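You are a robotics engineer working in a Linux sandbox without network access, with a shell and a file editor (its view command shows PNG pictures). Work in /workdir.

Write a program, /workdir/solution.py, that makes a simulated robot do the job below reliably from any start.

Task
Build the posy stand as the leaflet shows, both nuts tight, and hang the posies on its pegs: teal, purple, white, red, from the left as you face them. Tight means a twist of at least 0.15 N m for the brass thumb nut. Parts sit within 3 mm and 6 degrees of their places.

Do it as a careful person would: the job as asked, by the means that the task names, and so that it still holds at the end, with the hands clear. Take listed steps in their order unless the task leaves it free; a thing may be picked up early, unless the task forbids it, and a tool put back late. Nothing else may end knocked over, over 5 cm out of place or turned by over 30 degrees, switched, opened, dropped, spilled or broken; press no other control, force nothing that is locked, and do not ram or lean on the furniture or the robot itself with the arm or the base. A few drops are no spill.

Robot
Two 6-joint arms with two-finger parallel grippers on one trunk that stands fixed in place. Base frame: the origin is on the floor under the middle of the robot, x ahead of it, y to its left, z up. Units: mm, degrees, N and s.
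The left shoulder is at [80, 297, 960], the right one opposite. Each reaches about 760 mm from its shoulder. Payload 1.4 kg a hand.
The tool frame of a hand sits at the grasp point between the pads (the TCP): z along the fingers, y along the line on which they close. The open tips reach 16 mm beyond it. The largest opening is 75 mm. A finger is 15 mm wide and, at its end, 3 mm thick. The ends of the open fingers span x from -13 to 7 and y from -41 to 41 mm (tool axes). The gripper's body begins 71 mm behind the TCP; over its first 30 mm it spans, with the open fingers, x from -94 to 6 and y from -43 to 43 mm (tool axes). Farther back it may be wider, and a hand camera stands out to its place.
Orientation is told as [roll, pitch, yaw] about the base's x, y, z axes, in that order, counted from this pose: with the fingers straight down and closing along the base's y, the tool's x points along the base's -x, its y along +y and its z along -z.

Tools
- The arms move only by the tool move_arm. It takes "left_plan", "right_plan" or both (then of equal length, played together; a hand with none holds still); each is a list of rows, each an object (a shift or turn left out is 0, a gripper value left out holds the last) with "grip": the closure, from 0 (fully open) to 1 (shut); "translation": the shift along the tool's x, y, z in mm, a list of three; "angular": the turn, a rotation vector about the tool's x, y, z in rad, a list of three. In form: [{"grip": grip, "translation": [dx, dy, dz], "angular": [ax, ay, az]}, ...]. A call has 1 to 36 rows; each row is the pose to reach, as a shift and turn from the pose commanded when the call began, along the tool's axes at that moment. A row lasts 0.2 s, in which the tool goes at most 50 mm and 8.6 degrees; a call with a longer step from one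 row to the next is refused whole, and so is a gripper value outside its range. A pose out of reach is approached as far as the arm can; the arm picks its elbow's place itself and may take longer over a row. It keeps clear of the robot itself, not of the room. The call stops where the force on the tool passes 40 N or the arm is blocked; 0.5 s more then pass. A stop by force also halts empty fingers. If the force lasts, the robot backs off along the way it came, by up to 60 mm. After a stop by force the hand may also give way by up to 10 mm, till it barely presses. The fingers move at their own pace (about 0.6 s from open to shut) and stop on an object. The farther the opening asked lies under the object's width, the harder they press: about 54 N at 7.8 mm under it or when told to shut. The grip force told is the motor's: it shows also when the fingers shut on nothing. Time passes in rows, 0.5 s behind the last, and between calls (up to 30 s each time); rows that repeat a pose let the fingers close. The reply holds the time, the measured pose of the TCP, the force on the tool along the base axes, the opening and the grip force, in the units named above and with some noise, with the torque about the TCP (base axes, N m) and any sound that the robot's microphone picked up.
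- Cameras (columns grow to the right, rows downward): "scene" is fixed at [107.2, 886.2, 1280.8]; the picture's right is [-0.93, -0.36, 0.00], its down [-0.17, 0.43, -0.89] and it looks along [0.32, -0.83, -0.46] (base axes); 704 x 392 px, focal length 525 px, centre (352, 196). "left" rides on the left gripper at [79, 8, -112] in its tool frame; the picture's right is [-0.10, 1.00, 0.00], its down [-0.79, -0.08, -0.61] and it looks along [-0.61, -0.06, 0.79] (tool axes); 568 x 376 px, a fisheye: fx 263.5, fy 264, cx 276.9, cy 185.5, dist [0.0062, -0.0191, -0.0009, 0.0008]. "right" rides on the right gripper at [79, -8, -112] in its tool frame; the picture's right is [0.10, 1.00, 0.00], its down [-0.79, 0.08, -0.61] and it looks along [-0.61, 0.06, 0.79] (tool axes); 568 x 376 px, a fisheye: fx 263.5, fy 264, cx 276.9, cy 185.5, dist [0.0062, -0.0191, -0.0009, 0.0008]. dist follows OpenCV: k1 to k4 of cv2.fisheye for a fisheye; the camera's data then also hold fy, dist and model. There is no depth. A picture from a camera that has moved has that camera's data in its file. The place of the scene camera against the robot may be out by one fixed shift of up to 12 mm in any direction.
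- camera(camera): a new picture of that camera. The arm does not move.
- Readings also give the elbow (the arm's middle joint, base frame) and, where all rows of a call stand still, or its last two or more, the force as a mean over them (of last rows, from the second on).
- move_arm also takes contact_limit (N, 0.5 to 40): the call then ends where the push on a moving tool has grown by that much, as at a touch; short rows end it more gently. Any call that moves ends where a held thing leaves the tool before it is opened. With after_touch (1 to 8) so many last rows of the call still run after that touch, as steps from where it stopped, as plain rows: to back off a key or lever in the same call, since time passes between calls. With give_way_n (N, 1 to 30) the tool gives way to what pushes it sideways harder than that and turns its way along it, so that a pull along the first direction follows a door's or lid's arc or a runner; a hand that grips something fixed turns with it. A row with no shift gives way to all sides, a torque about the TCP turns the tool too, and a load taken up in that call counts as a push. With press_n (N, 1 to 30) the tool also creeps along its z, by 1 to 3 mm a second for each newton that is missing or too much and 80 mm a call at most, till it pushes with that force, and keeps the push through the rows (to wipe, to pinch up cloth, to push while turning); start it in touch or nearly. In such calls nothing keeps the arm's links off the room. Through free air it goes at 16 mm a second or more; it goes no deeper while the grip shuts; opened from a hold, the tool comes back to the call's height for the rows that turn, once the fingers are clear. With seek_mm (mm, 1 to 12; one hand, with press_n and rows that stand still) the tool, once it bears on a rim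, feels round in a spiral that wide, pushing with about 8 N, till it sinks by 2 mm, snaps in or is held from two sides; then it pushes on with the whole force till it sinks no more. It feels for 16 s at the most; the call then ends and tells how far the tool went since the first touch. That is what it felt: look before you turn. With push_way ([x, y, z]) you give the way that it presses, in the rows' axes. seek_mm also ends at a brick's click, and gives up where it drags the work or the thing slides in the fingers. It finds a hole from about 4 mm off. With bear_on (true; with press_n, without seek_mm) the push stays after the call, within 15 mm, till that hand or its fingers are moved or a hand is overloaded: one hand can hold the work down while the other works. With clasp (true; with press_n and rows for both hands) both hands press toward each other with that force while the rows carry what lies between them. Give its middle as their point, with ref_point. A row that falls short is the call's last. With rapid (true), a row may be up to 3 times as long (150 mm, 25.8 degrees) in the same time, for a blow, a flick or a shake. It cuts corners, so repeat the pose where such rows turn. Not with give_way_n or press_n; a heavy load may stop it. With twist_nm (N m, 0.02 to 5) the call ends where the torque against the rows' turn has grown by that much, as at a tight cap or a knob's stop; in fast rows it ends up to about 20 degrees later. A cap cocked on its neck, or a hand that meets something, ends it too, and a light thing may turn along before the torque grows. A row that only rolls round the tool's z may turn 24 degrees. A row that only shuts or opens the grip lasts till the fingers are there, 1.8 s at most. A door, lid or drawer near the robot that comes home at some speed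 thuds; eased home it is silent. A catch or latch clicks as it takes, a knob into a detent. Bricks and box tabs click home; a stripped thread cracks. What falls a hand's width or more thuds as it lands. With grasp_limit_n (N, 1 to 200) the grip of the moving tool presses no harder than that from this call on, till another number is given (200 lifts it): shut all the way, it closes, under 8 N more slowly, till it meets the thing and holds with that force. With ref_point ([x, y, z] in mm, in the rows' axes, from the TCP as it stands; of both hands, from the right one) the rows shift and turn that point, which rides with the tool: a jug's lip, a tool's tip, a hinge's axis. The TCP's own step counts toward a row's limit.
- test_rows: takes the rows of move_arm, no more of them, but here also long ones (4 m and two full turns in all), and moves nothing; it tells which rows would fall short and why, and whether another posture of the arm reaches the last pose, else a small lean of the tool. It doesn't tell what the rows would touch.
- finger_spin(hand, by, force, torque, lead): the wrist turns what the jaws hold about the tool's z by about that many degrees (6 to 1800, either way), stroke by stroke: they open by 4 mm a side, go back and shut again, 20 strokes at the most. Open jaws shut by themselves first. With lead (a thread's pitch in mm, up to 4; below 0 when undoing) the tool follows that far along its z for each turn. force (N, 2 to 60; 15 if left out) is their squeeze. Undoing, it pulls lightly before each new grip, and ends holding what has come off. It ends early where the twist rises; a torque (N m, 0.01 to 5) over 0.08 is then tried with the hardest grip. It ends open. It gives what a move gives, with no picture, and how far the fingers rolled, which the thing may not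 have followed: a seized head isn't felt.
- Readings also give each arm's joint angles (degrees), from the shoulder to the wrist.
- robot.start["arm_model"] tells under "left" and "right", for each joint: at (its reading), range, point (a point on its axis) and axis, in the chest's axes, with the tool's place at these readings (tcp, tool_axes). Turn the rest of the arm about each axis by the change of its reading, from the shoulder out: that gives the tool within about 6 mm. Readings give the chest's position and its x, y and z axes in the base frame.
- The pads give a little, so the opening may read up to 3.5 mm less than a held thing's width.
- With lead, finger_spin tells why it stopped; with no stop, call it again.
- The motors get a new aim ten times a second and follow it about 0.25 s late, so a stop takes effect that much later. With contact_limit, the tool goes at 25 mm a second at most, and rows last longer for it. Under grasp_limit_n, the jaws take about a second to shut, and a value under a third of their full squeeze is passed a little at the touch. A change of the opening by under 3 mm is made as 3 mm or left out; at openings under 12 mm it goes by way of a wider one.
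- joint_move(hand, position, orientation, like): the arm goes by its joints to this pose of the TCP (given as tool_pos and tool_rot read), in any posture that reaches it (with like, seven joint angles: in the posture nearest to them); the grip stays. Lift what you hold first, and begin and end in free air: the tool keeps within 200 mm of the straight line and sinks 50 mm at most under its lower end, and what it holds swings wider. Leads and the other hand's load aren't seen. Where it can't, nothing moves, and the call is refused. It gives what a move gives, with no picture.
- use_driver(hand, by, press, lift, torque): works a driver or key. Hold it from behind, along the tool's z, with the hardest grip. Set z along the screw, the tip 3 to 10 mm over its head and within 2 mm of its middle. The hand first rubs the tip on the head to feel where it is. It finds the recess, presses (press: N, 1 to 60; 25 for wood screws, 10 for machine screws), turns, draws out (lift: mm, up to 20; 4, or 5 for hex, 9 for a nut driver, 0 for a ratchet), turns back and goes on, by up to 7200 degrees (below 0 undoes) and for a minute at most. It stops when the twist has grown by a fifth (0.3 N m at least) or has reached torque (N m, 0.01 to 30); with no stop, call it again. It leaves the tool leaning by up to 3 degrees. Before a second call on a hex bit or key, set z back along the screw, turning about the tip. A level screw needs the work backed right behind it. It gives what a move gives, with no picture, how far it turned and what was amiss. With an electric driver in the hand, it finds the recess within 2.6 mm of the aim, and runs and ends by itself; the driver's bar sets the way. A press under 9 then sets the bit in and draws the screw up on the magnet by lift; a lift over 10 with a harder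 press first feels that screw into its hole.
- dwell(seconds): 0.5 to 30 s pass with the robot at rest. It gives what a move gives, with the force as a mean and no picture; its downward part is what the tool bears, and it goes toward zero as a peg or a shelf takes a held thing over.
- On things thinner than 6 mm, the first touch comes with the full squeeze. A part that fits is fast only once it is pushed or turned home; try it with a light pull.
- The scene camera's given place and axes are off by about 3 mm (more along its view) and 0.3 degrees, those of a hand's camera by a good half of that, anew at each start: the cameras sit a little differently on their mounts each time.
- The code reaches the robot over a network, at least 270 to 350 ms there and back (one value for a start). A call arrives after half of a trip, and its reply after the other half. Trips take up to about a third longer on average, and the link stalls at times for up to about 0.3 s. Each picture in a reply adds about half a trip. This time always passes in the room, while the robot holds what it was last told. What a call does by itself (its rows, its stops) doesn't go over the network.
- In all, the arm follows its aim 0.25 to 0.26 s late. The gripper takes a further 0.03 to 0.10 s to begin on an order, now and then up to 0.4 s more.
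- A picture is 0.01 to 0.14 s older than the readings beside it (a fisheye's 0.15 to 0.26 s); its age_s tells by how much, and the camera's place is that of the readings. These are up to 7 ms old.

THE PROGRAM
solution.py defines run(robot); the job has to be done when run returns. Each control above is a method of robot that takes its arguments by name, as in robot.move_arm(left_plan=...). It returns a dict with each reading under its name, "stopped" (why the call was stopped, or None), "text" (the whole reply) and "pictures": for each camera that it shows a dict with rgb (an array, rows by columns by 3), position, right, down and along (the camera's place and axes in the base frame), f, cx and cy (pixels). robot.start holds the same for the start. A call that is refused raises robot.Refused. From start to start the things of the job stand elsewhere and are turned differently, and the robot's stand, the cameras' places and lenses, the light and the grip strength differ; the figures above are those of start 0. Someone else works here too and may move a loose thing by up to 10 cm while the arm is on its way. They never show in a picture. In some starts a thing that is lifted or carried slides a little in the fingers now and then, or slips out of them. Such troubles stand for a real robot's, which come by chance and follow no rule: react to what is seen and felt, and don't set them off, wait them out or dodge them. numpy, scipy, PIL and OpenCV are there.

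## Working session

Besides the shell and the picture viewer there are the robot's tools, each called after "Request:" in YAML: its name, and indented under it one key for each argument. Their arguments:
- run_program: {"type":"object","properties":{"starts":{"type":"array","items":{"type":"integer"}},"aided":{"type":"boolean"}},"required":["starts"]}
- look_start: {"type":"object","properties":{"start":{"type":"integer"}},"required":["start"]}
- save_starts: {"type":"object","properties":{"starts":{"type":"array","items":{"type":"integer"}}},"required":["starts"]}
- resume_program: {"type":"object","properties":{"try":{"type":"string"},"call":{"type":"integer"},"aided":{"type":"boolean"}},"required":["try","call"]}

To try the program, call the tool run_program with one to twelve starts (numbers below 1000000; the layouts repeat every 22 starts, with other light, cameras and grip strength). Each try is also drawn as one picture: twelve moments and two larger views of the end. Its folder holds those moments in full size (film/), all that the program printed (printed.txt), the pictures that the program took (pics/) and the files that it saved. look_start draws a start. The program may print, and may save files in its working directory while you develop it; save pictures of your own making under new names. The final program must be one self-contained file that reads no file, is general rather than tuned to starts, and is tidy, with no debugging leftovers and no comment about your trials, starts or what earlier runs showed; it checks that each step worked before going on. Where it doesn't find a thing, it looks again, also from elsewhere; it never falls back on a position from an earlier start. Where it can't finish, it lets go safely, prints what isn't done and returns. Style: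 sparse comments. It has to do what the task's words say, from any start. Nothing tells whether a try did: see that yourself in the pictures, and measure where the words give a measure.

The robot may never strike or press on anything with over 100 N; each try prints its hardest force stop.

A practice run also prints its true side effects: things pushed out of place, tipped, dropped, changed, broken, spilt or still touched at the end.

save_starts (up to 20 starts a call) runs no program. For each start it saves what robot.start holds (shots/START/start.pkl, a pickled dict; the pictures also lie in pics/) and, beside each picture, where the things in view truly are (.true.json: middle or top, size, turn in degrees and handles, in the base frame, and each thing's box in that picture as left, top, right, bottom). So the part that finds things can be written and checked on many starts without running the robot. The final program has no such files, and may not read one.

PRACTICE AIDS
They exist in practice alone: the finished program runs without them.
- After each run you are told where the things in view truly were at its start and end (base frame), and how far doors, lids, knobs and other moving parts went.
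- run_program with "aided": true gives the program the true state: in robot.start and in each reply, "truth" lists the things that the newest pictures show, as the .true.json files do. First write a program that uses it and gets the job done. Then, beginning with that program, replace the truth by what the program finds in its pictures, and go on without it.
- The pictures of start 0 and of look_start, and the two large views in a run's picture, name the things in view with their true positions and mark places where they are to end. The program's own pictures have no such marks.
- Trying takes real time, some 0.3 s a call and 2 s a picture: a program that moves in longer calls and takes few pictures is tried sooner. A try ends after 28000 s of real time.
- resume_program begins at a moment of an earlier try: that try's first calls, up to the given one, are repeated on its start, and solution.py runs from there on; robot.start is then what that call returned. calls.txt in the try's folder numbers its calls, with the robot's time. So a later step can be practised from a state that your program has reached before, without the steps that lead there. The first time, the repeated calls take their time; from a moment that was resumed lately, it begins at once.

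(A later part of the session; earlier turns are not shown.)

```bash
cd /workdir/dev; cat src/g_handling.py
```

```text
# Picking and placing

HOVER = 45.0


def fingertips(kind):
    return np.vstack([finger(side, kind.width + 9, FINGER[:1]) for side in (-1, 1)])


def holds(kind, places, yaws, pitches, tip=3.5, rolls=(0,)):
    """Tool poses in the frame of a lying part, with the fingertips this high over the table."""
    x, *turns = grid(places, yaws, pitches, rolls).T
    R = hand_pose((0, 0, 0), *turns)
    pad, lowest = carry(R, (-2, 0, 12)), carry(R, fingertips(kind))[..., 2].min(1)
    return shift(x - pad[:, 0], -pad[:, 1], tip - kind.rest - lowest) @ R


def any_holds(kind):
    """Costs and holds for merely moving a part."""
    places = {"post": (50, 80, 110, 140), "rail": (0, -60, 60), "nut": (0,), "posy": (24, 14)}[kind.name]
    G = holds(kind, places, range(0, 360, 20 if kind is NUT else 180), (41, 36, 28, 15, 0, -14, -30, -43),
              rolls=(0, -18, 18) if kind is POSY else (0,))
    return np.abs(G[:, 0, 3] - kind.middle[0]) / 300 + 0.5 * np.abs(G[:, 2, 2] + 0.98) + 5 * np.abs(G[:, 2, 1]), G


def strain(arm, tools):
    """A cost for how near the arm comes to its limits over each series of poses."""
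    room = arm.room(tools).min(-1)
    return np.where(room > 3.5, 1 - np.minimum(room, 16) / 16, np.inf)


def cheapest(moves, ends, stop):
    """The cheapest series of (spot, way) from spot 0, where each way takes a part up and puts it down."""
    so_far, links, best, least = np.r_[0, stop[1:] + np.inf], [], [], np.inf
    for _ in range(4):
        total = so_far[:, None] + ends
        if total.min() < least:
            least, (spot, way) = total.min(), np.unravel_index(total.argmin(), total.shape)
            best = [(spot, moves.shape[1] + way)]
            for sources, ways in links[::-1]:
                way = ways[spot]
                best[:0], spot = [(sources[way], way), (spot, way)], sources[way]
        taken = so_far[:, None] + moves
        put = taken.min(0) + moves
        links.append((taken.argmin(0), put.argmin(1)))
        so_far = put.min(1) + stop
    return best


def raised(T, heights):
    """Each of the poses T at each of these heights above it."""
    return shift(z=np.array(heights, float)) @ T[..., None, :, :]


class Handler(Rig):
    """Finds, picks up and moves the parts."""

    def __init__(self, robot):
        super().__init__(robot)
        self.ground, self.goal, self.reserved, self.setbacks = None, None, [], 0

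    def survey(self):
        world = self.world
        for arm in world.arms:
            self.park(arm)
            self.grip(arm, 0)
            arm.camera.local = inv(arm.chain.tool(arm.q)) @ camera_pose(self.picture(arm))
        views = [((340, 170, 1040), -20, -20, 0), ((400, 110, 1000), -35, -25, 15), ((330, 120, 930), 25, -25, -10),
                 ((400, 120, 900), -80, -10, 0), ((400, 150, 920), -20, -55, -15), ((330, 200, 890), -35, 8, 0)]
        for arm in world.arms:
            for (x, y, z), yaw, pitch, roll in views:
                self.travel(arm, hand_pose((x, y * arm.side, z), yaw * arm.side, pitch, roll * arm.side))
                self.look(arm)
            self.park(arm)
        for part in world.parts:
            self.find(part)
        self.bound_ground()

    def bound_ground(self):
        """Keeps the work to the stretch of table on which the parts lie."""
        world = self.world
        ends = np.vstack([carry(p.pose, p.kind.cloud) for p in world.parts])
        back = carry(world.base.pose, BASE.cloud)[:, 0].max()
        self.ground = box((max(185, ends[:, 0].min()), ends[:, 1].min() - 5), (back + 10, ends[:, 1].max() + 45))
        # The leaflet leans back behind the base.
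        self.walls.append(box((back + 80, world.base.pose[1, 3] - 330, 800), (1200, 1200, 1020)))

    def find(self, part):
        """Looks for a missing part wherever it is likeliest to be, and then again from another side."""
        while not part.sure:
            part.searches += 1
            if part.searches > 40:
                raise DeadEnd("can't find the " + part.name)
            if part.known and part.searches % 5:
                spot, near = carry(part.pose, part.kind.centre), 150 + part.kind.length / 3
                before = unit(part.seen_from - spot)
                self.inspect(spot, lambda v: 0.5 * self.rng.random(len(v)) - 2 * np.abs(v[:, 2] - 0.7) - 2 * ramp(v @ before, 0.85, 0.97),
                             (near, near + 100), [part])
            else:
                part.lose()
                spot = max(part.PLACES, key=lambda p: part.odds @ part.near(p, 50))
                part.odds *= 1 - 0.4 * part.near(spot, 60)
                self.inspect(spot, lambda v: v[:, 2] + 0.4 * self.rng.random(len(v)), (230, 350))

    def inspect(self, target, prefer, distance, skip=()):
        """Looks at a point with whichever free hand gets the better view."""
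        for arm in sorted(self.world.arms, key=lambda a: self.rng.normal(0, 60) - target[1] * a.side):
            other = self.world.other(arm)
            if not arm.held:
                if not other.held:
                    self.park(other)
                T = self.viewpoint(arm, target, prefer, distance, skip=skip)
                if T is not None:
                    self.grip(arm, 0)
                    self.travel(arm, T)
                    return self.look(arm)[1]
        return {}

    def tightness(self, arm, tools, opening, obstacles, least=1.5):
        """A cost for how near the arm comes to things at these poses."""
        q, room = arm.joints(tools)
        clear = self.clearance(arm, q, opening, None, obstacles, True) - least
        if clear.min() < 0 or room.min() < 1:
            return np.inf
        return ramp(clear.min(), 4, 0) + 2 * ramp(clear[-1], 16, 0)

    def spots(self, part):
        """Free places on the table for a part, with the room around each: now, and off what is reserved."""
        cells = grid(*(np.arange(lo, hi, 4) for lo, hi in self.ground.T), [TABLE + 12])
        count, kind = 30000 if part.kind in (POST, RAIL) else 3000, part.kind
        rng = np.random.default_rng(self.setbacks)
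        xy = rng.uniform(*self.ground, (count, 2))
        poses = shift(*xy.T, TABLE + kind.rest) @ spin(Z, rng.uniform(-180, 180, count))
        points = carry(poses, np.unique(kind.cloud * (1, 1, 0), axis=0))[..., :2]
        space, rooms = np.minimum(20 - box_distance(cells[:, :2], self.ground), 40), []
        for things in (self.obstacles(None, [part]), self.reserved):
            for T, bounds in things:
                space = np.minimum(space, box_distance(carry(inv(T), cells), bounds))
            plan = np.pad(space.reshape(len(np.unique(cells[:, 0])), -1), 1)
            index = np.clip(np.int32((points - self.ground[0]) / 4 + 1.5), 0, np.array(plan.shape) - 1)
            rooms.append(plan[index[..., 0], index[..., 1]].min(1))
        chosen = np.union1d(*(np.flatnonzero(room > 16)[:800] for room in rooms))
        return poses[chosen], rooms[0][chosen], rooms[1][chosen]

    def in_the_way(self, part, things):
        points = carry(part.pose, part.kind.cloud)
        return any(box_distance(carry(inv(T), points), bounds).min() < 10 for T, bounds in things)

    def plan(self, part, options):
        """The first of the fewest and easiest moves that end with a part taken by one of the options.

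        An option is a cost, an arm and a hold. Gives arm, hold and where to put the part (None: keep it).
        """
        kind, obstacles = part.kind, self.obstacles(None, [part])
        poses, room, lasting = self.spots(part)
        distance, angle = gap(part.pose, poses)
        stop = np.r_[np.inf, 3 - room / 40 + distance / 700 + angle / 300 * (kind is not NUT)]
        stay = np.where(np.r_[not self.in_the_way(part, self.reserved), lasting > 16], 0, np.inf)
        poses = np.concatenate([part.pose[None], poses])
        ways = [(cost, arm, G) for arm in self.world.arms for cost, G in zip(*any_holds(kind))]
        moves, ways, whim = len(ways), ways + options, min(0.15 * self.setbacks, 1)
        costs = np.array([cost + self.rng.uniform(0, whim) + strain(arm, raised(poses @ G, (0, HOVER)))
                          for cost, arm, G in ways]).T
        costs[:, moves:] += stay[:, None]
        checked, fresh = set(), [(0, way) for way in np.flatnonzero(costs[0] < np.inf)]
        for _ in range(400):
            for spot, way in fresh:
                _, arm, G = ways[way]
                tight = self.tightness(arm, raised(poses[spot] @ G, (0, 20, HOVER)), kind.width + 9,
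                                       obstacles + (self.coming(part) if way >= moves else []))
                costs[spot, way] += tight
                if spot and tight > 0.5:
                    distance, angle = gap(poses[spot], poses[1:])
                    costs[1:, way] += 0.3 * ((distance < 40) & (angle < 30))
            checked.update(fresh)
            steps = cheapest(costs[:, :moves], costs[:, moves:], stop)
            fresh = [step for step in steps if step not in checked]
            if not steps:
                break
            if not fresh:
                return (*ways[steps[0][1]][1:], poses[steps[1][0]] if len(steps) > 1 else None)
        raise Setback("can't get a good hold on the " + part.name)

    def plan_turn(self, part):
        """Arm, hold and pose of release that tip a part toward upright by up to a quarter turn, or else just move it."""
        kind, P, rng, count = part.kind, part.pose, self.rng, 6000
        obstacles, (spots, room, _) = self.obstacles(None, [part]), self.spots(part)
        chosen = rng.integers(len(spots), size=count)
        turn = rng.uniform(66 if kind is NUT else 48, 90, count) * (rng.random(count) < 0.9)
        heading = np.arctan2(-P[0, 2], P[1, 2]) / DEG + (P[2, 2] < -0.7) * rng.uniform(0, 360, count)
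        frame = pose(p=carry(P, kind.centre)) @ spin(Z, heading if kind is NUT else np.full(count, yaw_of(P)))
        hand = hand_pose((0, 0, 0), 90 * (kind is NUT) + 180 * rng.integers(2, size=count), rng.uniform(-50, 44, count))
        G = inv(P) @ frame @ hand @ shift(1, 0, -14)
        ends = spots[chosen] @ spin(X, turn) @ inv(frame) @ P
        lowest = np.minimum(carry(ends, kind.cloud)[..., 2].min(1), carry(ends @ G, fingertips(kind))[..., 2].min(1) - 2)
        ends = shift(z=TABLE - lowest) @ ends
        tools = np.concatenate([raised(T @ G, (0, 20, HOVER)) for T in (P, ends)], 1)
        safety = room[chosen] + np.minimum(-box_distance(place(ends)[:, :2], self.ground), 60)
        costs = np.array([strain(arm, tools) - turn / 15 - safety / 20 for arm in self.world.arms])
        for a, i in zip(*np.unravel_index(np.argsort(costs, None)[:1500], costs.shape)):
            if costs[a, i] < np.inf and self.tightness(self.world.arms[a], tools[i], kind.width + 9, obstacles) < np.inf:
                return self.world.arms[a], G[i], ends[i]
        return None

    def coming(self, part):
        """What will stand in the room by the time that this part is needed."""
        return [] if self.goal is None else [(self.goal, b) for b in FRAME[:{RAIL: 2, POSY: 4}.get(part.kind, 3)]]

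    def graspable(self, part, obstacles, effort=np.inf):
        return any(strain(arm, T) < 0.4 * effort and self.tightness(arm, T, part.kind.width + 9, obstacles) < effort
                   for arm in self.world.arms for T in raised(part.pose @ any_holds(part.kind)[1], (0, 20, HOVER)))

    def free_up(self, part):
        """Gets a part to lie the right way up where a hand can take it."""
        for _ in range(8):
            self.find(part)
            wrong_way = upset(part.kind, part.pose)
            if not wrong_way and self.graspable(part, self.obstacles(None, [part])):
                return
            turn = wrong_way and self.plan_turn(part)
            if turn:
                self.move(part, *turn)
            else:
                self.tease_out(part)
        raise Setback("can't get at the " + part.name)

    def make_ready(self, part, options):
        """Moves a part until it lies clear and one of the options can take it. Gives that arm and hold."""
        for _ in range(6):
            self.free_up(part)
            arm, G, T = self.plan(part, options)
            if T is None:
                return arm, G
            self.move(part, arm, G, T)
        raise Setback("can't get a good hold on the " + part.name)

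    def move(self, part, arm, G, T):
        self.pick(arm, part, G)
        self.put_down(arm, T)

    def tease_out(self, part):
        """Draws a part that no hold can get at into the open, with the shut fingertips pressing on it."""
        kind, rng, count, obstacles = part.kind, self.rng, 1000, self.obstacles(None, [part])
        steps, centre = carry(spin(Z, rng.uniform(0, 360, count)), 35 * X), carry(part.pose, kind.centre)
        moved = carry(part.pose, kind.cloud) + np.multiply.outer([0.2, 0.5, 1], steps)[:, :, None]
        room = np.min([box_distance(carry(inv(T), moved), bounds).min(-1) for T, bounds in obstacles], 0)
        R = hand_pose((0, 0, 0), rng.uniform(-180, 180, count), rng.uniform(-40, 20, count), rng.uniform(-20, 20, count))
        start = pose(p=centre + kind.width / 2 * Z) @ R @ shift(1, 0, -16)
        tools = np.concatenate([raised(start, (HOVER, 0)), raised(pose(p=steps) @ start, (0, HOVER))], 1)
        gain = np.minimum(room, 25).sum(0) / 10 - norm(centre[:2] + steps[:, :2] - self.ground.mean(0), axis=1) / 40
        costs = np.array([strain(arm, tools) - gain + 3 * R[:, 2, 2] for arm in self.world.arms])
        for a, i in zip(*np.unravel_index(np.argsort(costs, None), costs.shape)):
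            arm = self.world.arms[a]
            if costs[a, i] < np.inf and self.tightness(arm, tools[i], 0, obstacles) < np.inf:
                break
        else:
            part.lose()
            raise Setback("can't get at the " + part.name)
        self.make_way(arm, tools[i])
        self.grip(arm, 0)
        self.travel(arm, tools[i, 0])
        self.confirm(arm, part)
        slip = pose(p=carry(part.pose, kind.centre) - centre)
        with self.close_work(arm):
            self.settle(arm, slip @ shift(z=12) @ tools[i, 1], 1.5, tries=2)
            for T in slip @ shift(z=-6) @ tools[i, 1:3]:
                self.line(arm, T, 4, (place(T), -3 * Z))
        self.line(arm, shift(z=HOVER) @ arm.pose)
        part.lose()

    def fetch(self, part, options):
        arm, G = self.make_ready(part, options)
        self.pick(arm, part, G)
        return arm

    def make_way(self, arm, tools):
        """Parks the other arm if it is near any of these poses."""
        other = self.world.other(arm)
        points, radii = self.body(arm, through(arm.q, *self.reach(arm, tools)), 40, self.load_of(arm))
        if self.apart(points, radii, other, other.q).min() < 50:
            self.park(other)

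    def confirm(self, arm, part):
        """Measures a lying part from close by, with a second look from higher up if in doubt."""
        start = arm.pose
        for height in (0, 50):
            if height and arm.room(shift(z=height) @ start) > 2:
                self.travel(arm, shift(z=height) @ start)
            part.loosen(level(part.kind, part.pose) * scatter((2.5, 2.5, 0), (0, 0, 2)))
            view, seen = self.look(arm)
            if seen[part]:
                return
        part.lose()
        self.world.search(view, arm, [part])
        raise Setback("the %s isn't where it was" % part.name)

    def pick(self, arm, part, G):
        width = part.kind.width
        self.make_way(arm, raised(part.pose @ G, (HOVER, 0)))
        q = self.reach(arm, raised(part.pose @ G, (0, 20)))
        opening = next(width + extra for extra in (22, 16, 12, 9) if extra == 9 or self.clearance(
            arm, q, width + extra, None, self.obstacles(arm, [part]), True).min() > min(extra / 4, 5))
        self.grip(arm, max(opening, 45))
        self.travel(arm, shift(z=HOVER) @ part.pose @ G)
        self.confirm(arm, part)
        self.grip(arm, opening)
        with self.close_work(arm):
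            self.settle(arm, shift(z=28) @ part.pose @ G, 1.5, tries=2)
            self.settle(arm, part.pose @ G, 1.0, tries=2)
            self.grip(arm, 0)
            if abs(arm.opening - width + 1) > 3.5:
                part.lose()
                raise Setback("missed the " + part.name)
        self.seize(arm, part, G)
        self.line(arm, shift(z=HOVER) @ arm.pose, 10)

    def seize(self, arm, part, G):
        """The pads centre and square the part; it stays as it lay along them."""
        part.lay_as = inv(lying(part.kind, part.pose)) @ part.pose if upset(part.kind, part.pose) else np.eye(4)
        d = nudge_of(inv(arm.pose) @ part.pose @ G) * (1, 0, 1, 0, 1, 0)
        local = nudge(d) @ inv(G)
        play = scatter((1.5, 0.4, 1.5), (0.6, 1.5, 0.6) if part.kind in (POST, RAIL) else (3, 3, 3))
        part.reset(arm, local, twists(inv(local)) * play)
        arm.held = part

    def check_hold(self, arm, *watchers):
        """Measures anew how the part lies in the fingers, as it may have slid."""
        part = arm.held
        for width in (1, 2.5):
            part.loosen(width * twists(inv(part.offset)) * scatter((2, 0.05, 2), (0.1, 3, 0.1)))
            if self.sees(part, arm, *watchers):
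                return True
        return False

    def sees(self, part, *eyes):
        return any([self.look(eye)[1].get(part) for eye in eyes])

    def put_down(self, arm, T):
        part = arm.held
        self.make_way(arm, raised(T @ inv(part.offset), (HOVER, 0)))
        self.travel(arm, shift(z=HOVER) @ T @ inv(part.offset))
        seen, flat = self.check_hold(arm), T[2, 2] > 0.9999
        with self.close_work(arm):
            self.line(arm, shift(z=8) @ T @ inv(part.offset))
            self.line(arm, shift(z=-2) @ T @ inv(part.offset), 4)
        self.let_go(arm, part.kind.width + (12 if flat else 9))
        part.lay(part.pose, 2, 2)
        if not (seen and flat):
            part.lose()
        if not flat:
            self.line(arm, arm.pose @ shift(z=-25), 5)
        self.line(arm, shift(z=HOVER) @ arm.pose)

    def lay_aside(self, arm):
        """Puts the held part on the nearest free place that the hand can get to, the way up that it lay."""
        part = arm.held
        poses, room, _ = self.spots(part)
        poses = poses @ part.lay_as
        distance, angle = gap(part.pose, poses)
        tools = raised(poses @ inv(part.offset), (0, 20, HOVER))
        costs = strain(arm, tools) - room / 40 + distance / 300 + angle / 200
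        for i in np.argsort(costs)[:200]:
            if costs[i] + self.tightness(arm, tools[i], part.kind.width + 12, self.obstacles(arm), -3) < np.inf:
                return self.put_down(arm, poses[i])
        raise Setback("no place to put the %s down" % part.name)

    def let_go(self, arm, opening):
        arm.held = None
        self.grip(arm, opening)
```

```bash
cd /workdir/dev; cat src/f_motion.py; cat harness.py
```

```text
# Motion

SHAKE = np.outer([1, -0.85, 0.7, -0.55, 0.4, -0.25, 0.1, 0], [0.5, 0.6, -0.8, 0.8, 0.8, 0.8]) * DEG


class Setback(Exception):
    """A step went wrong in a way that a fresh attempt may mend."""


class DeadEnd(Exception):
    """The job can't be finished."""


def eased(path, tools, mm, degrees):
    """Spreads a path of joint angles over rows, starting and ending gently."""
    distance, angle = gap(tools[:-1], tools[1:])
    cost = np.max([distance / mm, angle / degrees, np.abs(np.diff(path, axis=0)).max(1) / DEG / degrees], 0)
    length = np.r_[0, np.cumsum(cost + 1e-9)]
    t = np.linspace(0, 1, int(1.5 * length[-1]) + 3)[1:]
    return np.stack([np.interp(t * t * (3 - 2 * t) * length[-1], length, joint) for joint in path.T], 1)


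def through(*points):
    legs = [np.linspace(a, b, 2 + int(np.abs(b - a).max() / (2 * DEG)))[1:] for a, b in zip(points, points[1:])]
    return np.vstack([points[0]] + legs)


class Rig:
    """Moves the arms on the estimate and keeps them off the things."""

    def __init__(self, robot):
        self.robot, self.world = robot, World(robot.start)
        self.rng = np.random.default_rng(1)
        self.walls = [box((-300, -700, 0), (158, 700, 893)), box((-300, -700, 0), (125, 700, 1300))]

    def obstacles(self, arm, skip=()):
        out = [(np.eye(4), b) for b in self.walls]
        for part in self.world.parts:
            if part.known and part not in skip and not (arm and part.rides_on(arm)):
                T = part.pose
                out += [(T, b) for b in part.kind.boxes]
        return out

    def body(self, arm, q, opening, load=None):
        """Points with radii that cover the arm, and its load, at each of these joint angles."""
        frames = arm.frames(q)
        hand = np.vstack([PALM, finger(-1, opening), finger(1, opening)] + ([] if load is None else [load]))
        balls = np.stack([carry(frames[int(b[0])], b[1:4]) for b in BALLS[4:]], -2)
        return (np.concatenate([balls, carry(frames[6], hand)], -2),
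                np.r_[BALLS[4:, 4], np.full(len(PALM), 3), np.zeros(len(hand) - len(PALM))])

    def apart(self, points, radii, arm, q):
        """Clearance of such points from an arm at the joint angles q."""
        frames = arm.frames(q)
        balls = np.array([carry(frames[int(b[0])], b[1:4]) for b in BALLS])
        hand = carry(inv(frames[6]), points)
        gaps = [norm(points - ball, axis=-1) - r for ball, r in zip(balls, BALLS[:, 4])]
        wide = arm.opening / 2 + np.array([9, 25])
        gaps += [box_distance(hand, box((-30, -wide[0], -15), (7, wide[0], 16))),
                 box_distance(hand, box((-62, -wide[1], -68), (7, wide[1], -15))),
                 box_distance(hand, box((-94, -48, -101), (7, 48, -61)))]
        return (np.min(gaps, 0) - radii).min(-1)

    def clearance(self, arm, q, opening=None, load=None, obstacles=None, alone=False):
        points, radii = self.body(arm, q, arm.opening if opening is None else opening, load)
        other = self.world.other(arm)
        least = np.inf if alone else self.apart(points, radii, other, other.q) - 8
        # The elbow and forearm stay high above everything but the other arm.
        points, radii = points[..., 5:, :], radii[5:]
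        least = np.minimum(least, (points[..., 2] - TABLE - radii).min(-1) + 2)
        low, high = (points - radii[:, None]).min(1) - 35, (points + radii[:, None]).max(1) + 35
        for T, bounds in self.obstacles(arm) if obstacles is None else obstacles:
            middle, half = carry(T, bounds.mean(0)), np.abs(T[:3, :3]) @ np.ptp(bounds, axis=0) / 2
            near = ((middle + half > low) & (middle - half < high)).all(1)
            if near.any():
                gaps = box_distance((points[near] - place(T)) @ T[:3, :3], bounds) - radii
                least[near] = np.minimum(least[near], gaps.min(1))
        return least

    def load_of(self, arm):
        return carry(arm.held.offset, arm.held.kind.cloud) if arm.held else None

    def route(self, arm, goal):
        """Bends the straight path in joint space until it is free. Gives it and the clearance that it lacks."""
        load, obstacles, rng = self.load_of(arm), self.obstacles(arm), self.rng
        ends = self.clearance(arm, np.array([arm.q, goal]), None, load, obstacles)

        def rated(stops):
            path = through(*stops)
            points = place(arm.chain.tool(path))
            near = [norm(points - points[i], axis=1) + 200 * norm(path - path[i], axis=1) for i in (0, -1)]
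            wanted = np.minimum(22, np.minimum(ends[0] + 0.1 * near[0], ends[1] + 0.1 * near[1]) - 1.5)
            clear = self.clearance(arm, path, None, load, obstacles)
            lack = np.maximum(wanted - clear, 0)
            return SimpleNamespace(stops=stops, path=path, lack=lack.max(), cost=lack @ lack + 2 * len(path),
                                   free=np.all(clear > np.minimum(0.4 * wanted, wanted - 1)))

        best = now = straight = rated(arm.q + np.outer([0, 0.15, 0.4, 0.6, 0.85, 1], goal - arm.q))
        for attempt in range(600):
            if best.free and best.lack <= attempt / 25:
                return best.path, best.lack
            now = straight if attempt % 120 == 0 else now
            first, last = np.sort(rng.integers(1, 5, 2))
            stops, size = now.stops.copy(), rng.uniform(0.1, 1) * min(1.5, 0.3 + now.lack / 25)
            step = size * (rng.normal(0, 55, 3) + (-35, 0, 35))
            turn = nudge(size * rng.normal(0, 1, 6) * scatter(0, 14))
            stops[first:last + 1], room = arm.chain.solve(pose(p=step) @ arm.chain.tool(stops[first:last + 1]) @ turn)
            if room.min() > -15:
                stops[1:-1] = np.clip(stops[1:-1], Chain.LOW + DEG, Chain.HIGH - DEG)
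                now = min(now, rated(stops), key=lambda r: r.cost)
                best = min(best, now, key=lambda r: (not r.free, r.cost))
        raise Setback("no free way for the %s arm" % arm.name)

    def note(self, reply, driven):
        for arm in self.world.arms:
            arm.follow(arm.reading(reply), arm is driven)
            arm.opening, arm.twist = reply[arm.name + "_gripper_width"], reply[arm.name + "_ft_torque"][2]

    def play(self, arm, path, grips=None, **options):
        """Commands these joint angles, one a row."""
        for first in range(0, len(path), 36):
            tools = arm.chain.tool(np.array(path[first:first + 36]))
            rows = [{"translation": d[:3].tolist(), "angular": d[3:].tolist()} for d in nudge_of(inv(arm.aim) @ tools)]
            for row, grip in zip(rows, grips[first:] if grips else ()):
                row["grip"] = grip
            try:
                reply = self.robot.move_arm(**{arm.name + "_plan": rows}, **options)
            except self.robot.Refused as refusal:
                raise Setback(refusal)
            self.note(reply, None if grips else arm)
            arm.aim = arm.reading(reply) if reply["stopped"] else tools[-1]
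            for holder in self.world.arms:
                if holder.held and not grips and holder.opening < holder.held.kind.width - 6:
                    part, holder.held = holder.held, None
                    part.lose()
                    raise Setback("the %s slipped out" % part.name)
            if reply["stopped"]:
                raise Setback(reply["stopped"])

    def command(self, arm):
        return arm.chain.solve(arm.aim)[0]

    def lead(self, arm, q, push=None):
        """How far the soft joints are commanded past q to bear the load and to push (point, force)."""
        frames, part = arm.frames(q), arm.held
        loads = [push] if push else []
        if part:
            loads.append((carry(frames[6] @ part.offset, part.kind.middle), part.kind.weight * Z))
        return arm.bias + sum(arm.chain.torques(frames, *load) for load in loads) / Chain.STIFFNESS

    def follow(self, arm, path, mm, degrees, push=None, shake=0.0):
        """Runs along a path that starts where the arm is. A fading shake at its end frees the joints."""
        start, end = self.command(arm) - arm.q, self.lead(arm, path[-1], push)
        length = np.r_[0, np.cumsum(norm(np.diff(path, axis=0), axis=1) + 1e-6)]
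        path = path + start + np.outer(length / length[-1], end - start)
        rows = eased(path, arm.chain.tool(path), mm, degrees)
        self.play(arm, np.vstack([rows, rows[-1] + shake * SHAKE if shake else rows[-1:]]))

    def reach(self, arm, T):
        q, room = arm.joints(T)
        if room.min() < -1:
            raise Setback("out of the %s arm's reach" % arm.name)
        return q

    def travel(self, arm, T):
        path, lack = self.route(arm, self.reach(arm, T))
        self.follow(arm, path, *np.array((26, 4.5) if arm.held else (36, 5.5)) / (1 + lack / 10))

    def curve(self, arm, tools, mm, degrees, push=None, shake=0.0):
        """Runs through tool poses, the first of which is about where the tool is."""
        self.follow(arm, np.vstack([arm.q, self.reach(arm, tools)[1:]]), mm, degrees, push, shake)

    def line(self, arm, T, mm=14.0, push=None, shake=0.0):
        self.follow(arm, self.reach(arm, blend(arm.pose, T, np.linspace(0, 1, 12))), mm, 3, push, shake)

    def settle(self, arm, T, within, point=(0, 0, 0), tries=4):
        """Brings this point of the tool, in free air, to where it is at the pose T."""
        for _ in range(tries):
            self.line(arm, T, 10, shake=1.0)
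            lag = np.clip(self.reach(arm, T) - arm.q, -1.5 * DEG, 1.5 * DEG)
            arm.bias += lag * (0.25 + 0.5 * ramp(np.abs(lag), 0.3 * DEG, 0.9 * DEG))
            if norm((carry(T, point) - carry(arm.pose, point)) * (1, 1, 0.6)) < within:
                return True
        return False

    @contextmanager
    def close_work(self, arm):
        """After a setback in here, the hand backs out straight to where it began."""
        start = arm.pose
        try:
            yield
        except Setback:
            if not arm.held:
                self.grip(arm, 45)
            self.line(arm, start, 6)
            raise

    def grip(self, arm, opening, limit=200):
        closure = float(np.clip(1 - opening / 75, 0, 1))
        self.play(arm, [self.command(arm)] * 2, [closure] * 2, grasp_limit_n=limit)

    def picture(self, arm):
        return self.robot.camera(camera=arm.name)["pictures"][arm.name]

    def look(self, arm):
        view, base = self.world.view(arm, self.picture(arm)), self.world.base
        seen = self.world.observe(view, arm)
        base.misses = {True: 0, False: base.misses + 1, None: base.misses}[seen.get(base)]
        if base.misses > 3:
            base.lose()
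            raise Setback("the base isn't where it was")
        return view, seen

    def park(self, arm):
        T = hand_pose((270, 390 * arm.side, 1010), 20 * arm.side, -10)
        if gap(arm.pose, T)[0] > 30:
            self.travel(arm, T)

    def viewpoint(self, arm, target, prefer, distance=(150, 230), avoid=(), skip=()):
        """A tool pose from which the camera sees the target; prefer rates the directions toward the camera."""
        count, rng, other = 3000, self.rng, self.world.other(arm)
        toward = np.arctan2(*(target - arm.chain.root)[1::-1]) / DEG
        R = hand_pose((0, 0, 0), toward + rng.uniform(-70, 70, count), rng.uniform(-80, 10, count),
                      rng.uniform(-35, 35, count))
        side, up = rng.uniform(-0.65, 0.65, count), rng.uniform(0.1, 0.5, count)
        ray = unit(np.c_[np.tan(side), -np.tan(up), np.ones(count)])
        far = rng.uniform(*distance, count)
        seen_at = carry(arm.camera.offset, ray * far[:, None])
        tools = pose(p=target - np.einsum("nij,nj->ni", R[:, :3, :3], seen_at)) @ R
        q, room = arm.joints(tools)
        eyes = carry(tools, place(arm.camera.offset))
        merit = (prefer(unit(eyes - target)) - far / 400 + np.minimum(room, 12) / 30
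                 - 0.5 * ramp(np.hypot(0.55 * side, up), 0.36, 0.22) - 0.08 * norm(q - arm.q, axis=1))
        order = [i for i in np.argsort(-merit) if room[i] > 3][:240]
        obstacles, hiding = self.obstacles(arm), self.obstacles(arm, skip)
        for first in range(0, len(order), 30):
            chosen = np.array(order[first:first + 30])
            free = self.clearance(arm, q[chosen], None, self.load_of(arm), obstacles) > 22
            for busy in avoid:
                free &= self.apart(*self.body(arm, q[chosen], arm.opening), other, busy) > 30
            sight = target + (eyes[chosen] - target)[:, None] * np.linspace(0.2, 1, 12)[:, None]
            free &= self.apart(sight, 0, other, avoid[-1] if len(avoid) else other.q) > 4
            for T, bounds in hiding:
                free &= ~crosses(carry(inv(T), sight[:, 0]), carry(inv(T), sight[:, -1]), bounds, 3)
            if free.any():
                return tools[chosen[free][0]]
        return None
import sys,os,time,pickle,traceback
import functools
os.environ['OPENBLAS_NUM_THREADS']='1'
import posy
from dv import *
import dv
class Spy:
    def __init__(s,robot,n=0):
        s.r=robot; s.n=n; s.start=robot.start; s.Refused=robot.Refused; s.t=robot.start['t']; s.f=open('log.txt','a'); s.truth=[]
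    def log(s,*a): print(f'[{s.n} {s.t:.0f}]',*a,file=s.f,flush=True)
    def __getattr__(s,name):
        def f(**k):
            s.n+=1; r=getattr(s.r,name)(**k); s.t=r.get('t',s.t); s.last=r
            if r.get('truth'): s.truth=r['truth']
            if r.get('stopped'): s.log('STOPPED',r['stopped'])
            if 'sound' in r.get('text','') or 'heard' in r.get('text',''): s.log('SOUND',[l for l in r['text'].split('\n') if 'sound' in l or 'heard' in l])
            return r
        return f
S=None; J=None; MOT=[]; SB=[]
def log(*a): S.log(*a)
def say(*a): print(f'[{S.n} {S.t:.0f}]',*a,flush=True); S.log(*a)
def short(T): return str(np.r_[place(T),Rotation.from_matrix((T@spin(Y,180))[:3,:3]).as_euler('xyz',degrees=True)].round(1))
def instrument():
    R=posy.Rig; look=R.look; play=R.play
    def look2(self,arm):
        was=[(p.known,p.sure) for p in self.world.parts]; t=time.process_time(); before=pickle.dumps(self.world)
        view,seen=look(self,arm); pic=S.last['pictures'][arm.name]
        os.makedirs('looks',exist_ok=True)
        pickle.dump((before,arm.name,{k:v for k,v in pic.items() if k!='rgb'},cv2.imencode('.png',pic['rgb'])[1]),open(f'looks/{S.n}.pkl','wb'))
        if S.last.get('truth'): json.dump(S.last['truth'],open(f'looks/{S.n}.json','w'))
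        log('look',arm.name,' '.join(f"{p.name}{'+' if r else '!'}"+(f'{p.edge.match:.2f}/{p.edge.firm:.2f}' if getattr(p,'edge',0) else '') for p,r in seen.items() if r is not None),f'{time.process_time()-t:.1f}s')
        for p,(k,s) in zip(self.world.parts,was):
            if (p.known,p.sure)!=(k,s):
                c=carry(p.pose,p.kind.middle); tr=[x for x in S.last.get('truth') or [] if (p.name+' posy' if p.kind is POSY else p.name) in x['name']]
                tr=min(tr,key=lambda x:norm(x['centre']-c),default=None)
                (say if p.astray else log)('  ',p.name,'sure' if p.sure else 'known' if p.known else 'DROPPED',c.round(),'yaw %.0f tilt %.0f'%(yaw_of(p.pose),np.arccos(np.clip(p.pose[2,2],-1,1))/DEG),'| true',tr and (tr['centre'],tr['yaw'],tr['tilt']))
        return view,seen
    def play2(self,arm,path,grips=None,**o):
        q0=arm.q.copy(); c0=self.command(arm)
        try: play(self,arm,path,grips,**o)
        finally:
            MOT.append((S.n,arm.name,q0,c0,np.array(path),arm.q.copy(),arm.held and arm.held.name))
            log('  play',arm.name,len(path),short(arm.pose),'lag',((self.command(arm)-arm.q)/DEG).round(2),'F',S.last.get(arm.name+'_contact_force'),'T',arm.twist,'w',arm.opening)
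    R.look=look2; R.play=play2
    for cls in (posy.Handler,posy.Job):
        for name,f in list(vars(cls).items()):
            if callable(f) and name not in ('__init__','tightness','graspable','move','spots','in_the_way','make_way','post_costs','lying_parts','walls_and','stud','options','carry_to','post_options','posy_costs','posy_options','nut_options','rail_options','sweep','loose','coming','accessible','next_step','pinch','seize','fetch','make_ready','find','work','empty_hands','sees','unsettle','unfinished','withdraw','mount','let_go','plan') and not isinstance(f,staticmethod):
                def wrap_(f,name):
                    @functools.wraps(f)
                    def g(self,*a,**k):
                        log('>',name,*[x.name if hasattr(x,'name') else x for x in a if hasattr(x,'name') or isinstance(x,(int,float,str))])
                        try: return f(self,*a,**k)
                        except posy.Setback as e:
                            if not hasattr(e,'told'):
                                e.told=1; say('SETBACK in',name,':',e); SB.append(str(e))
                                if SB.count(str(e))>(6 if 'slipped' in str(e) else 4): raise posy.DeadEnd('dev limit')
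                            raise
                    return g
                setattr(cls,name,wrap_(f,name))
def mark(job,tag,quiet=False,**extra):
    r=job.robot; job.robot=None
    pickle.dump((S.n,job,extra),open(f'state_{tag}.pkl','wb')); job.robot=r; quiet or say('MARK',tag)
def begin(robot,state=None):
    global S,J
    instrument(); AFTER()
    if state:
        n,job,extra=pickle.load(open('/workdir/runs/'+state+'.pkl','rb')); S=Spy(robot,n); job.robot=S; job.extra=extra; upgrade(job)
    else: S=Spy(robot); job=posy.Job(S)
    J=job; return job
def end():
    pickle.dump(MOT,open('motion.pkl','wb')); say('END cpu',round(time.process_time()))
def truth(*names):
    return [(t['name'].split()[-1],t['centre'],t['yaw'],t['tilt']) for t in S.truth if any(n in t['name'] for n in names) and t['centre'][2]>(752 if 'base' in t['name'] else 770)]

def upgrade(job):
    for k,v in dict(setbacks=0,complete=False,turned={n:0 for n in job.world.nuts}).items(): vars(job).setdefault(k,v)
    for a in job.world.arms:
        if not hasattr(a,'backlash'): a.backlash=a.state.add(a.BACKLASH)
    for p in job.world.parts:
        for k,v in dict(astray=False,misses=0,sure=p.known,searches=0,seen_from=None,lay_as=np.eye(4)).items(): vars(p).setdefault(k,v)
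def NEAR(job):
    return [(p.name,carry(p.pose,p.kind.cloud).min(0)) for p in job.world.parts if p.sure and not p.astray]
class Until(Exception): pass
def go(robot,state=None,until=None):
    job=begin(robot,state); ns=job.next_step; names=[]
    def next_step():
        step=type(job).next_step(job); name=step[0].__name__
        del job.next_step; mark(job,f'{S.n}',quiet=True); job.next_step=next_step
        log('STEP',name,*[getattr(x,'name',x) for x in step[1:]])
        if name==until: raise Until
        return step
    job.next_step=next_step
    try: job.work(); say('DONE'); job.withdraw()
    except DeadEnd as e: say('FAILED',e,job.unfinished()); job.withdraw()
    except Until: pass
    finally: end()

def inject(p,most,seed):
    """dev only: let the carried part go early in its first travel"""
    rng=np.random.default_rng(seed); left=[most]; count={}
    play=posy.Rig.play; seize=posy.Handler.seize
    def seize2(self,arm,part,G): count[arm.name]=0; return seize(self,arm,part,G)
    def play3(self,arm,path,grips=None,**o):
        if arm.held and not grips:
            count[arm.name]=count.get(arm.name,9)+1
            if count[arm.name]==2 and len(path)>14 and left[0]>0 and rng.random()<p.get(arm.held.kind.name,0):
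                left[0]-=1; k=int(rng.integers(5,min(len(path)-6,30))); part=arm.held
                play(self,arm,path[:k+2],[1.0]*k+[0.45]*2,grasp_limit_n=200); say('INJECT',part.name,'at',place(arm.pose).round())
                self.grip(arm,0)
                if arm.opening<part.kind.width-6:
                    arm.held=None; part.lose(); raise posy.Setback('the %s slipped out'%part.name)
                path=path[k+2:]
        return play(self,arm,path,grips,**o)
    posy.Rig.play=play3; posy.Handler.seize=seize2
def drops(robot,state=None,until=None,p=dict(post=.4,rail=.5,nut=.5,posy=.35),most=7,seed=None):
    import zlib
    global AFTER
    AFTER=lambda: inject(p,most,zlib.crc32(str(robot.start['left_tool_pos']).encode()+robot.start['pictures']['scene']['rgb'].tobytes()) if seed is None else seed)
    go(robot,state,until)
AFTER=lambda:None

def trials(robot,state,methods,N=8):
    rng=np.random.default_rng(0)
    def insert(self,arm,above,point,watchers,within=1.0,press=0.0):
        part=arm.held; self.unsettle(); self.check_hold(arm,*watchers); res={m:[] for m in methods}
        for k in range(N):
            err=pose(p=np.r_[rng.normal(0,0.4,2),0])
            for m in methods:
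                way=carry(spin(Z,yaw_of(self.world.base.pose)+45+90*k),X)
                def at(off,lean,h): T=above(h); return err@pose(p=off*way)@about(carry(T,point),np.cross(Z,way),lean)@T
                try:
                    press,rad,turns,depth=m
                    self.align(arm,lambda:at(0,0,4.5),point,watchers,1.3); x0=(carry(part.pose,point)-carry(above(0),point))
                    if not rad: self.carry_to(arm,at(0,0,-depth),3,press)
                    else:
                        T=at(0,0,-depth)@inv(part.offset); push=(carry(above(0),point),-press*Z)
                        n=6*turns; s_=np.arange(n+1)/n; off=carry(spin(Z,60*np.arange(n+1)),X)*(rad*np.minimum(1-s_,6*s_))[:,None]
                        q=self.reach(arm,pose(p=off)@T); q=q+self.lead(arm,q[-1],push)
                        c=self.command(arm)
                        self.play(arm,np.vstack([np.linspace(c,q[0],6)[1:],q[1:],q[-1:]]))
                except Setback as e: say('skip',e); continue
                F=S.last.get(arm.name+'_contact_force'); self.unsettle(2); self.check_hold(arm,*watchers)
                d=(carry(part.pose,point)-carry(above(0),point)); res[m].append(float(round(d[2],1))); log('TRIAL',m,k,x0.round(1),d.round(1),F,[(t['centre'],t['yaw'],t['tilt']) for t in S.truth if 'stand base' in t['name']])
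                self.line(arm,arm.pose,shake=1.0)
                self.carry_to(arm,above(9),2,shake=1); self.unsettle(3); self.sees(part,arm,*watchers)
        for m in methods: say(m,res[m])
        raise Until
    posy.Job.insert=insert
    go(robot,state)
```

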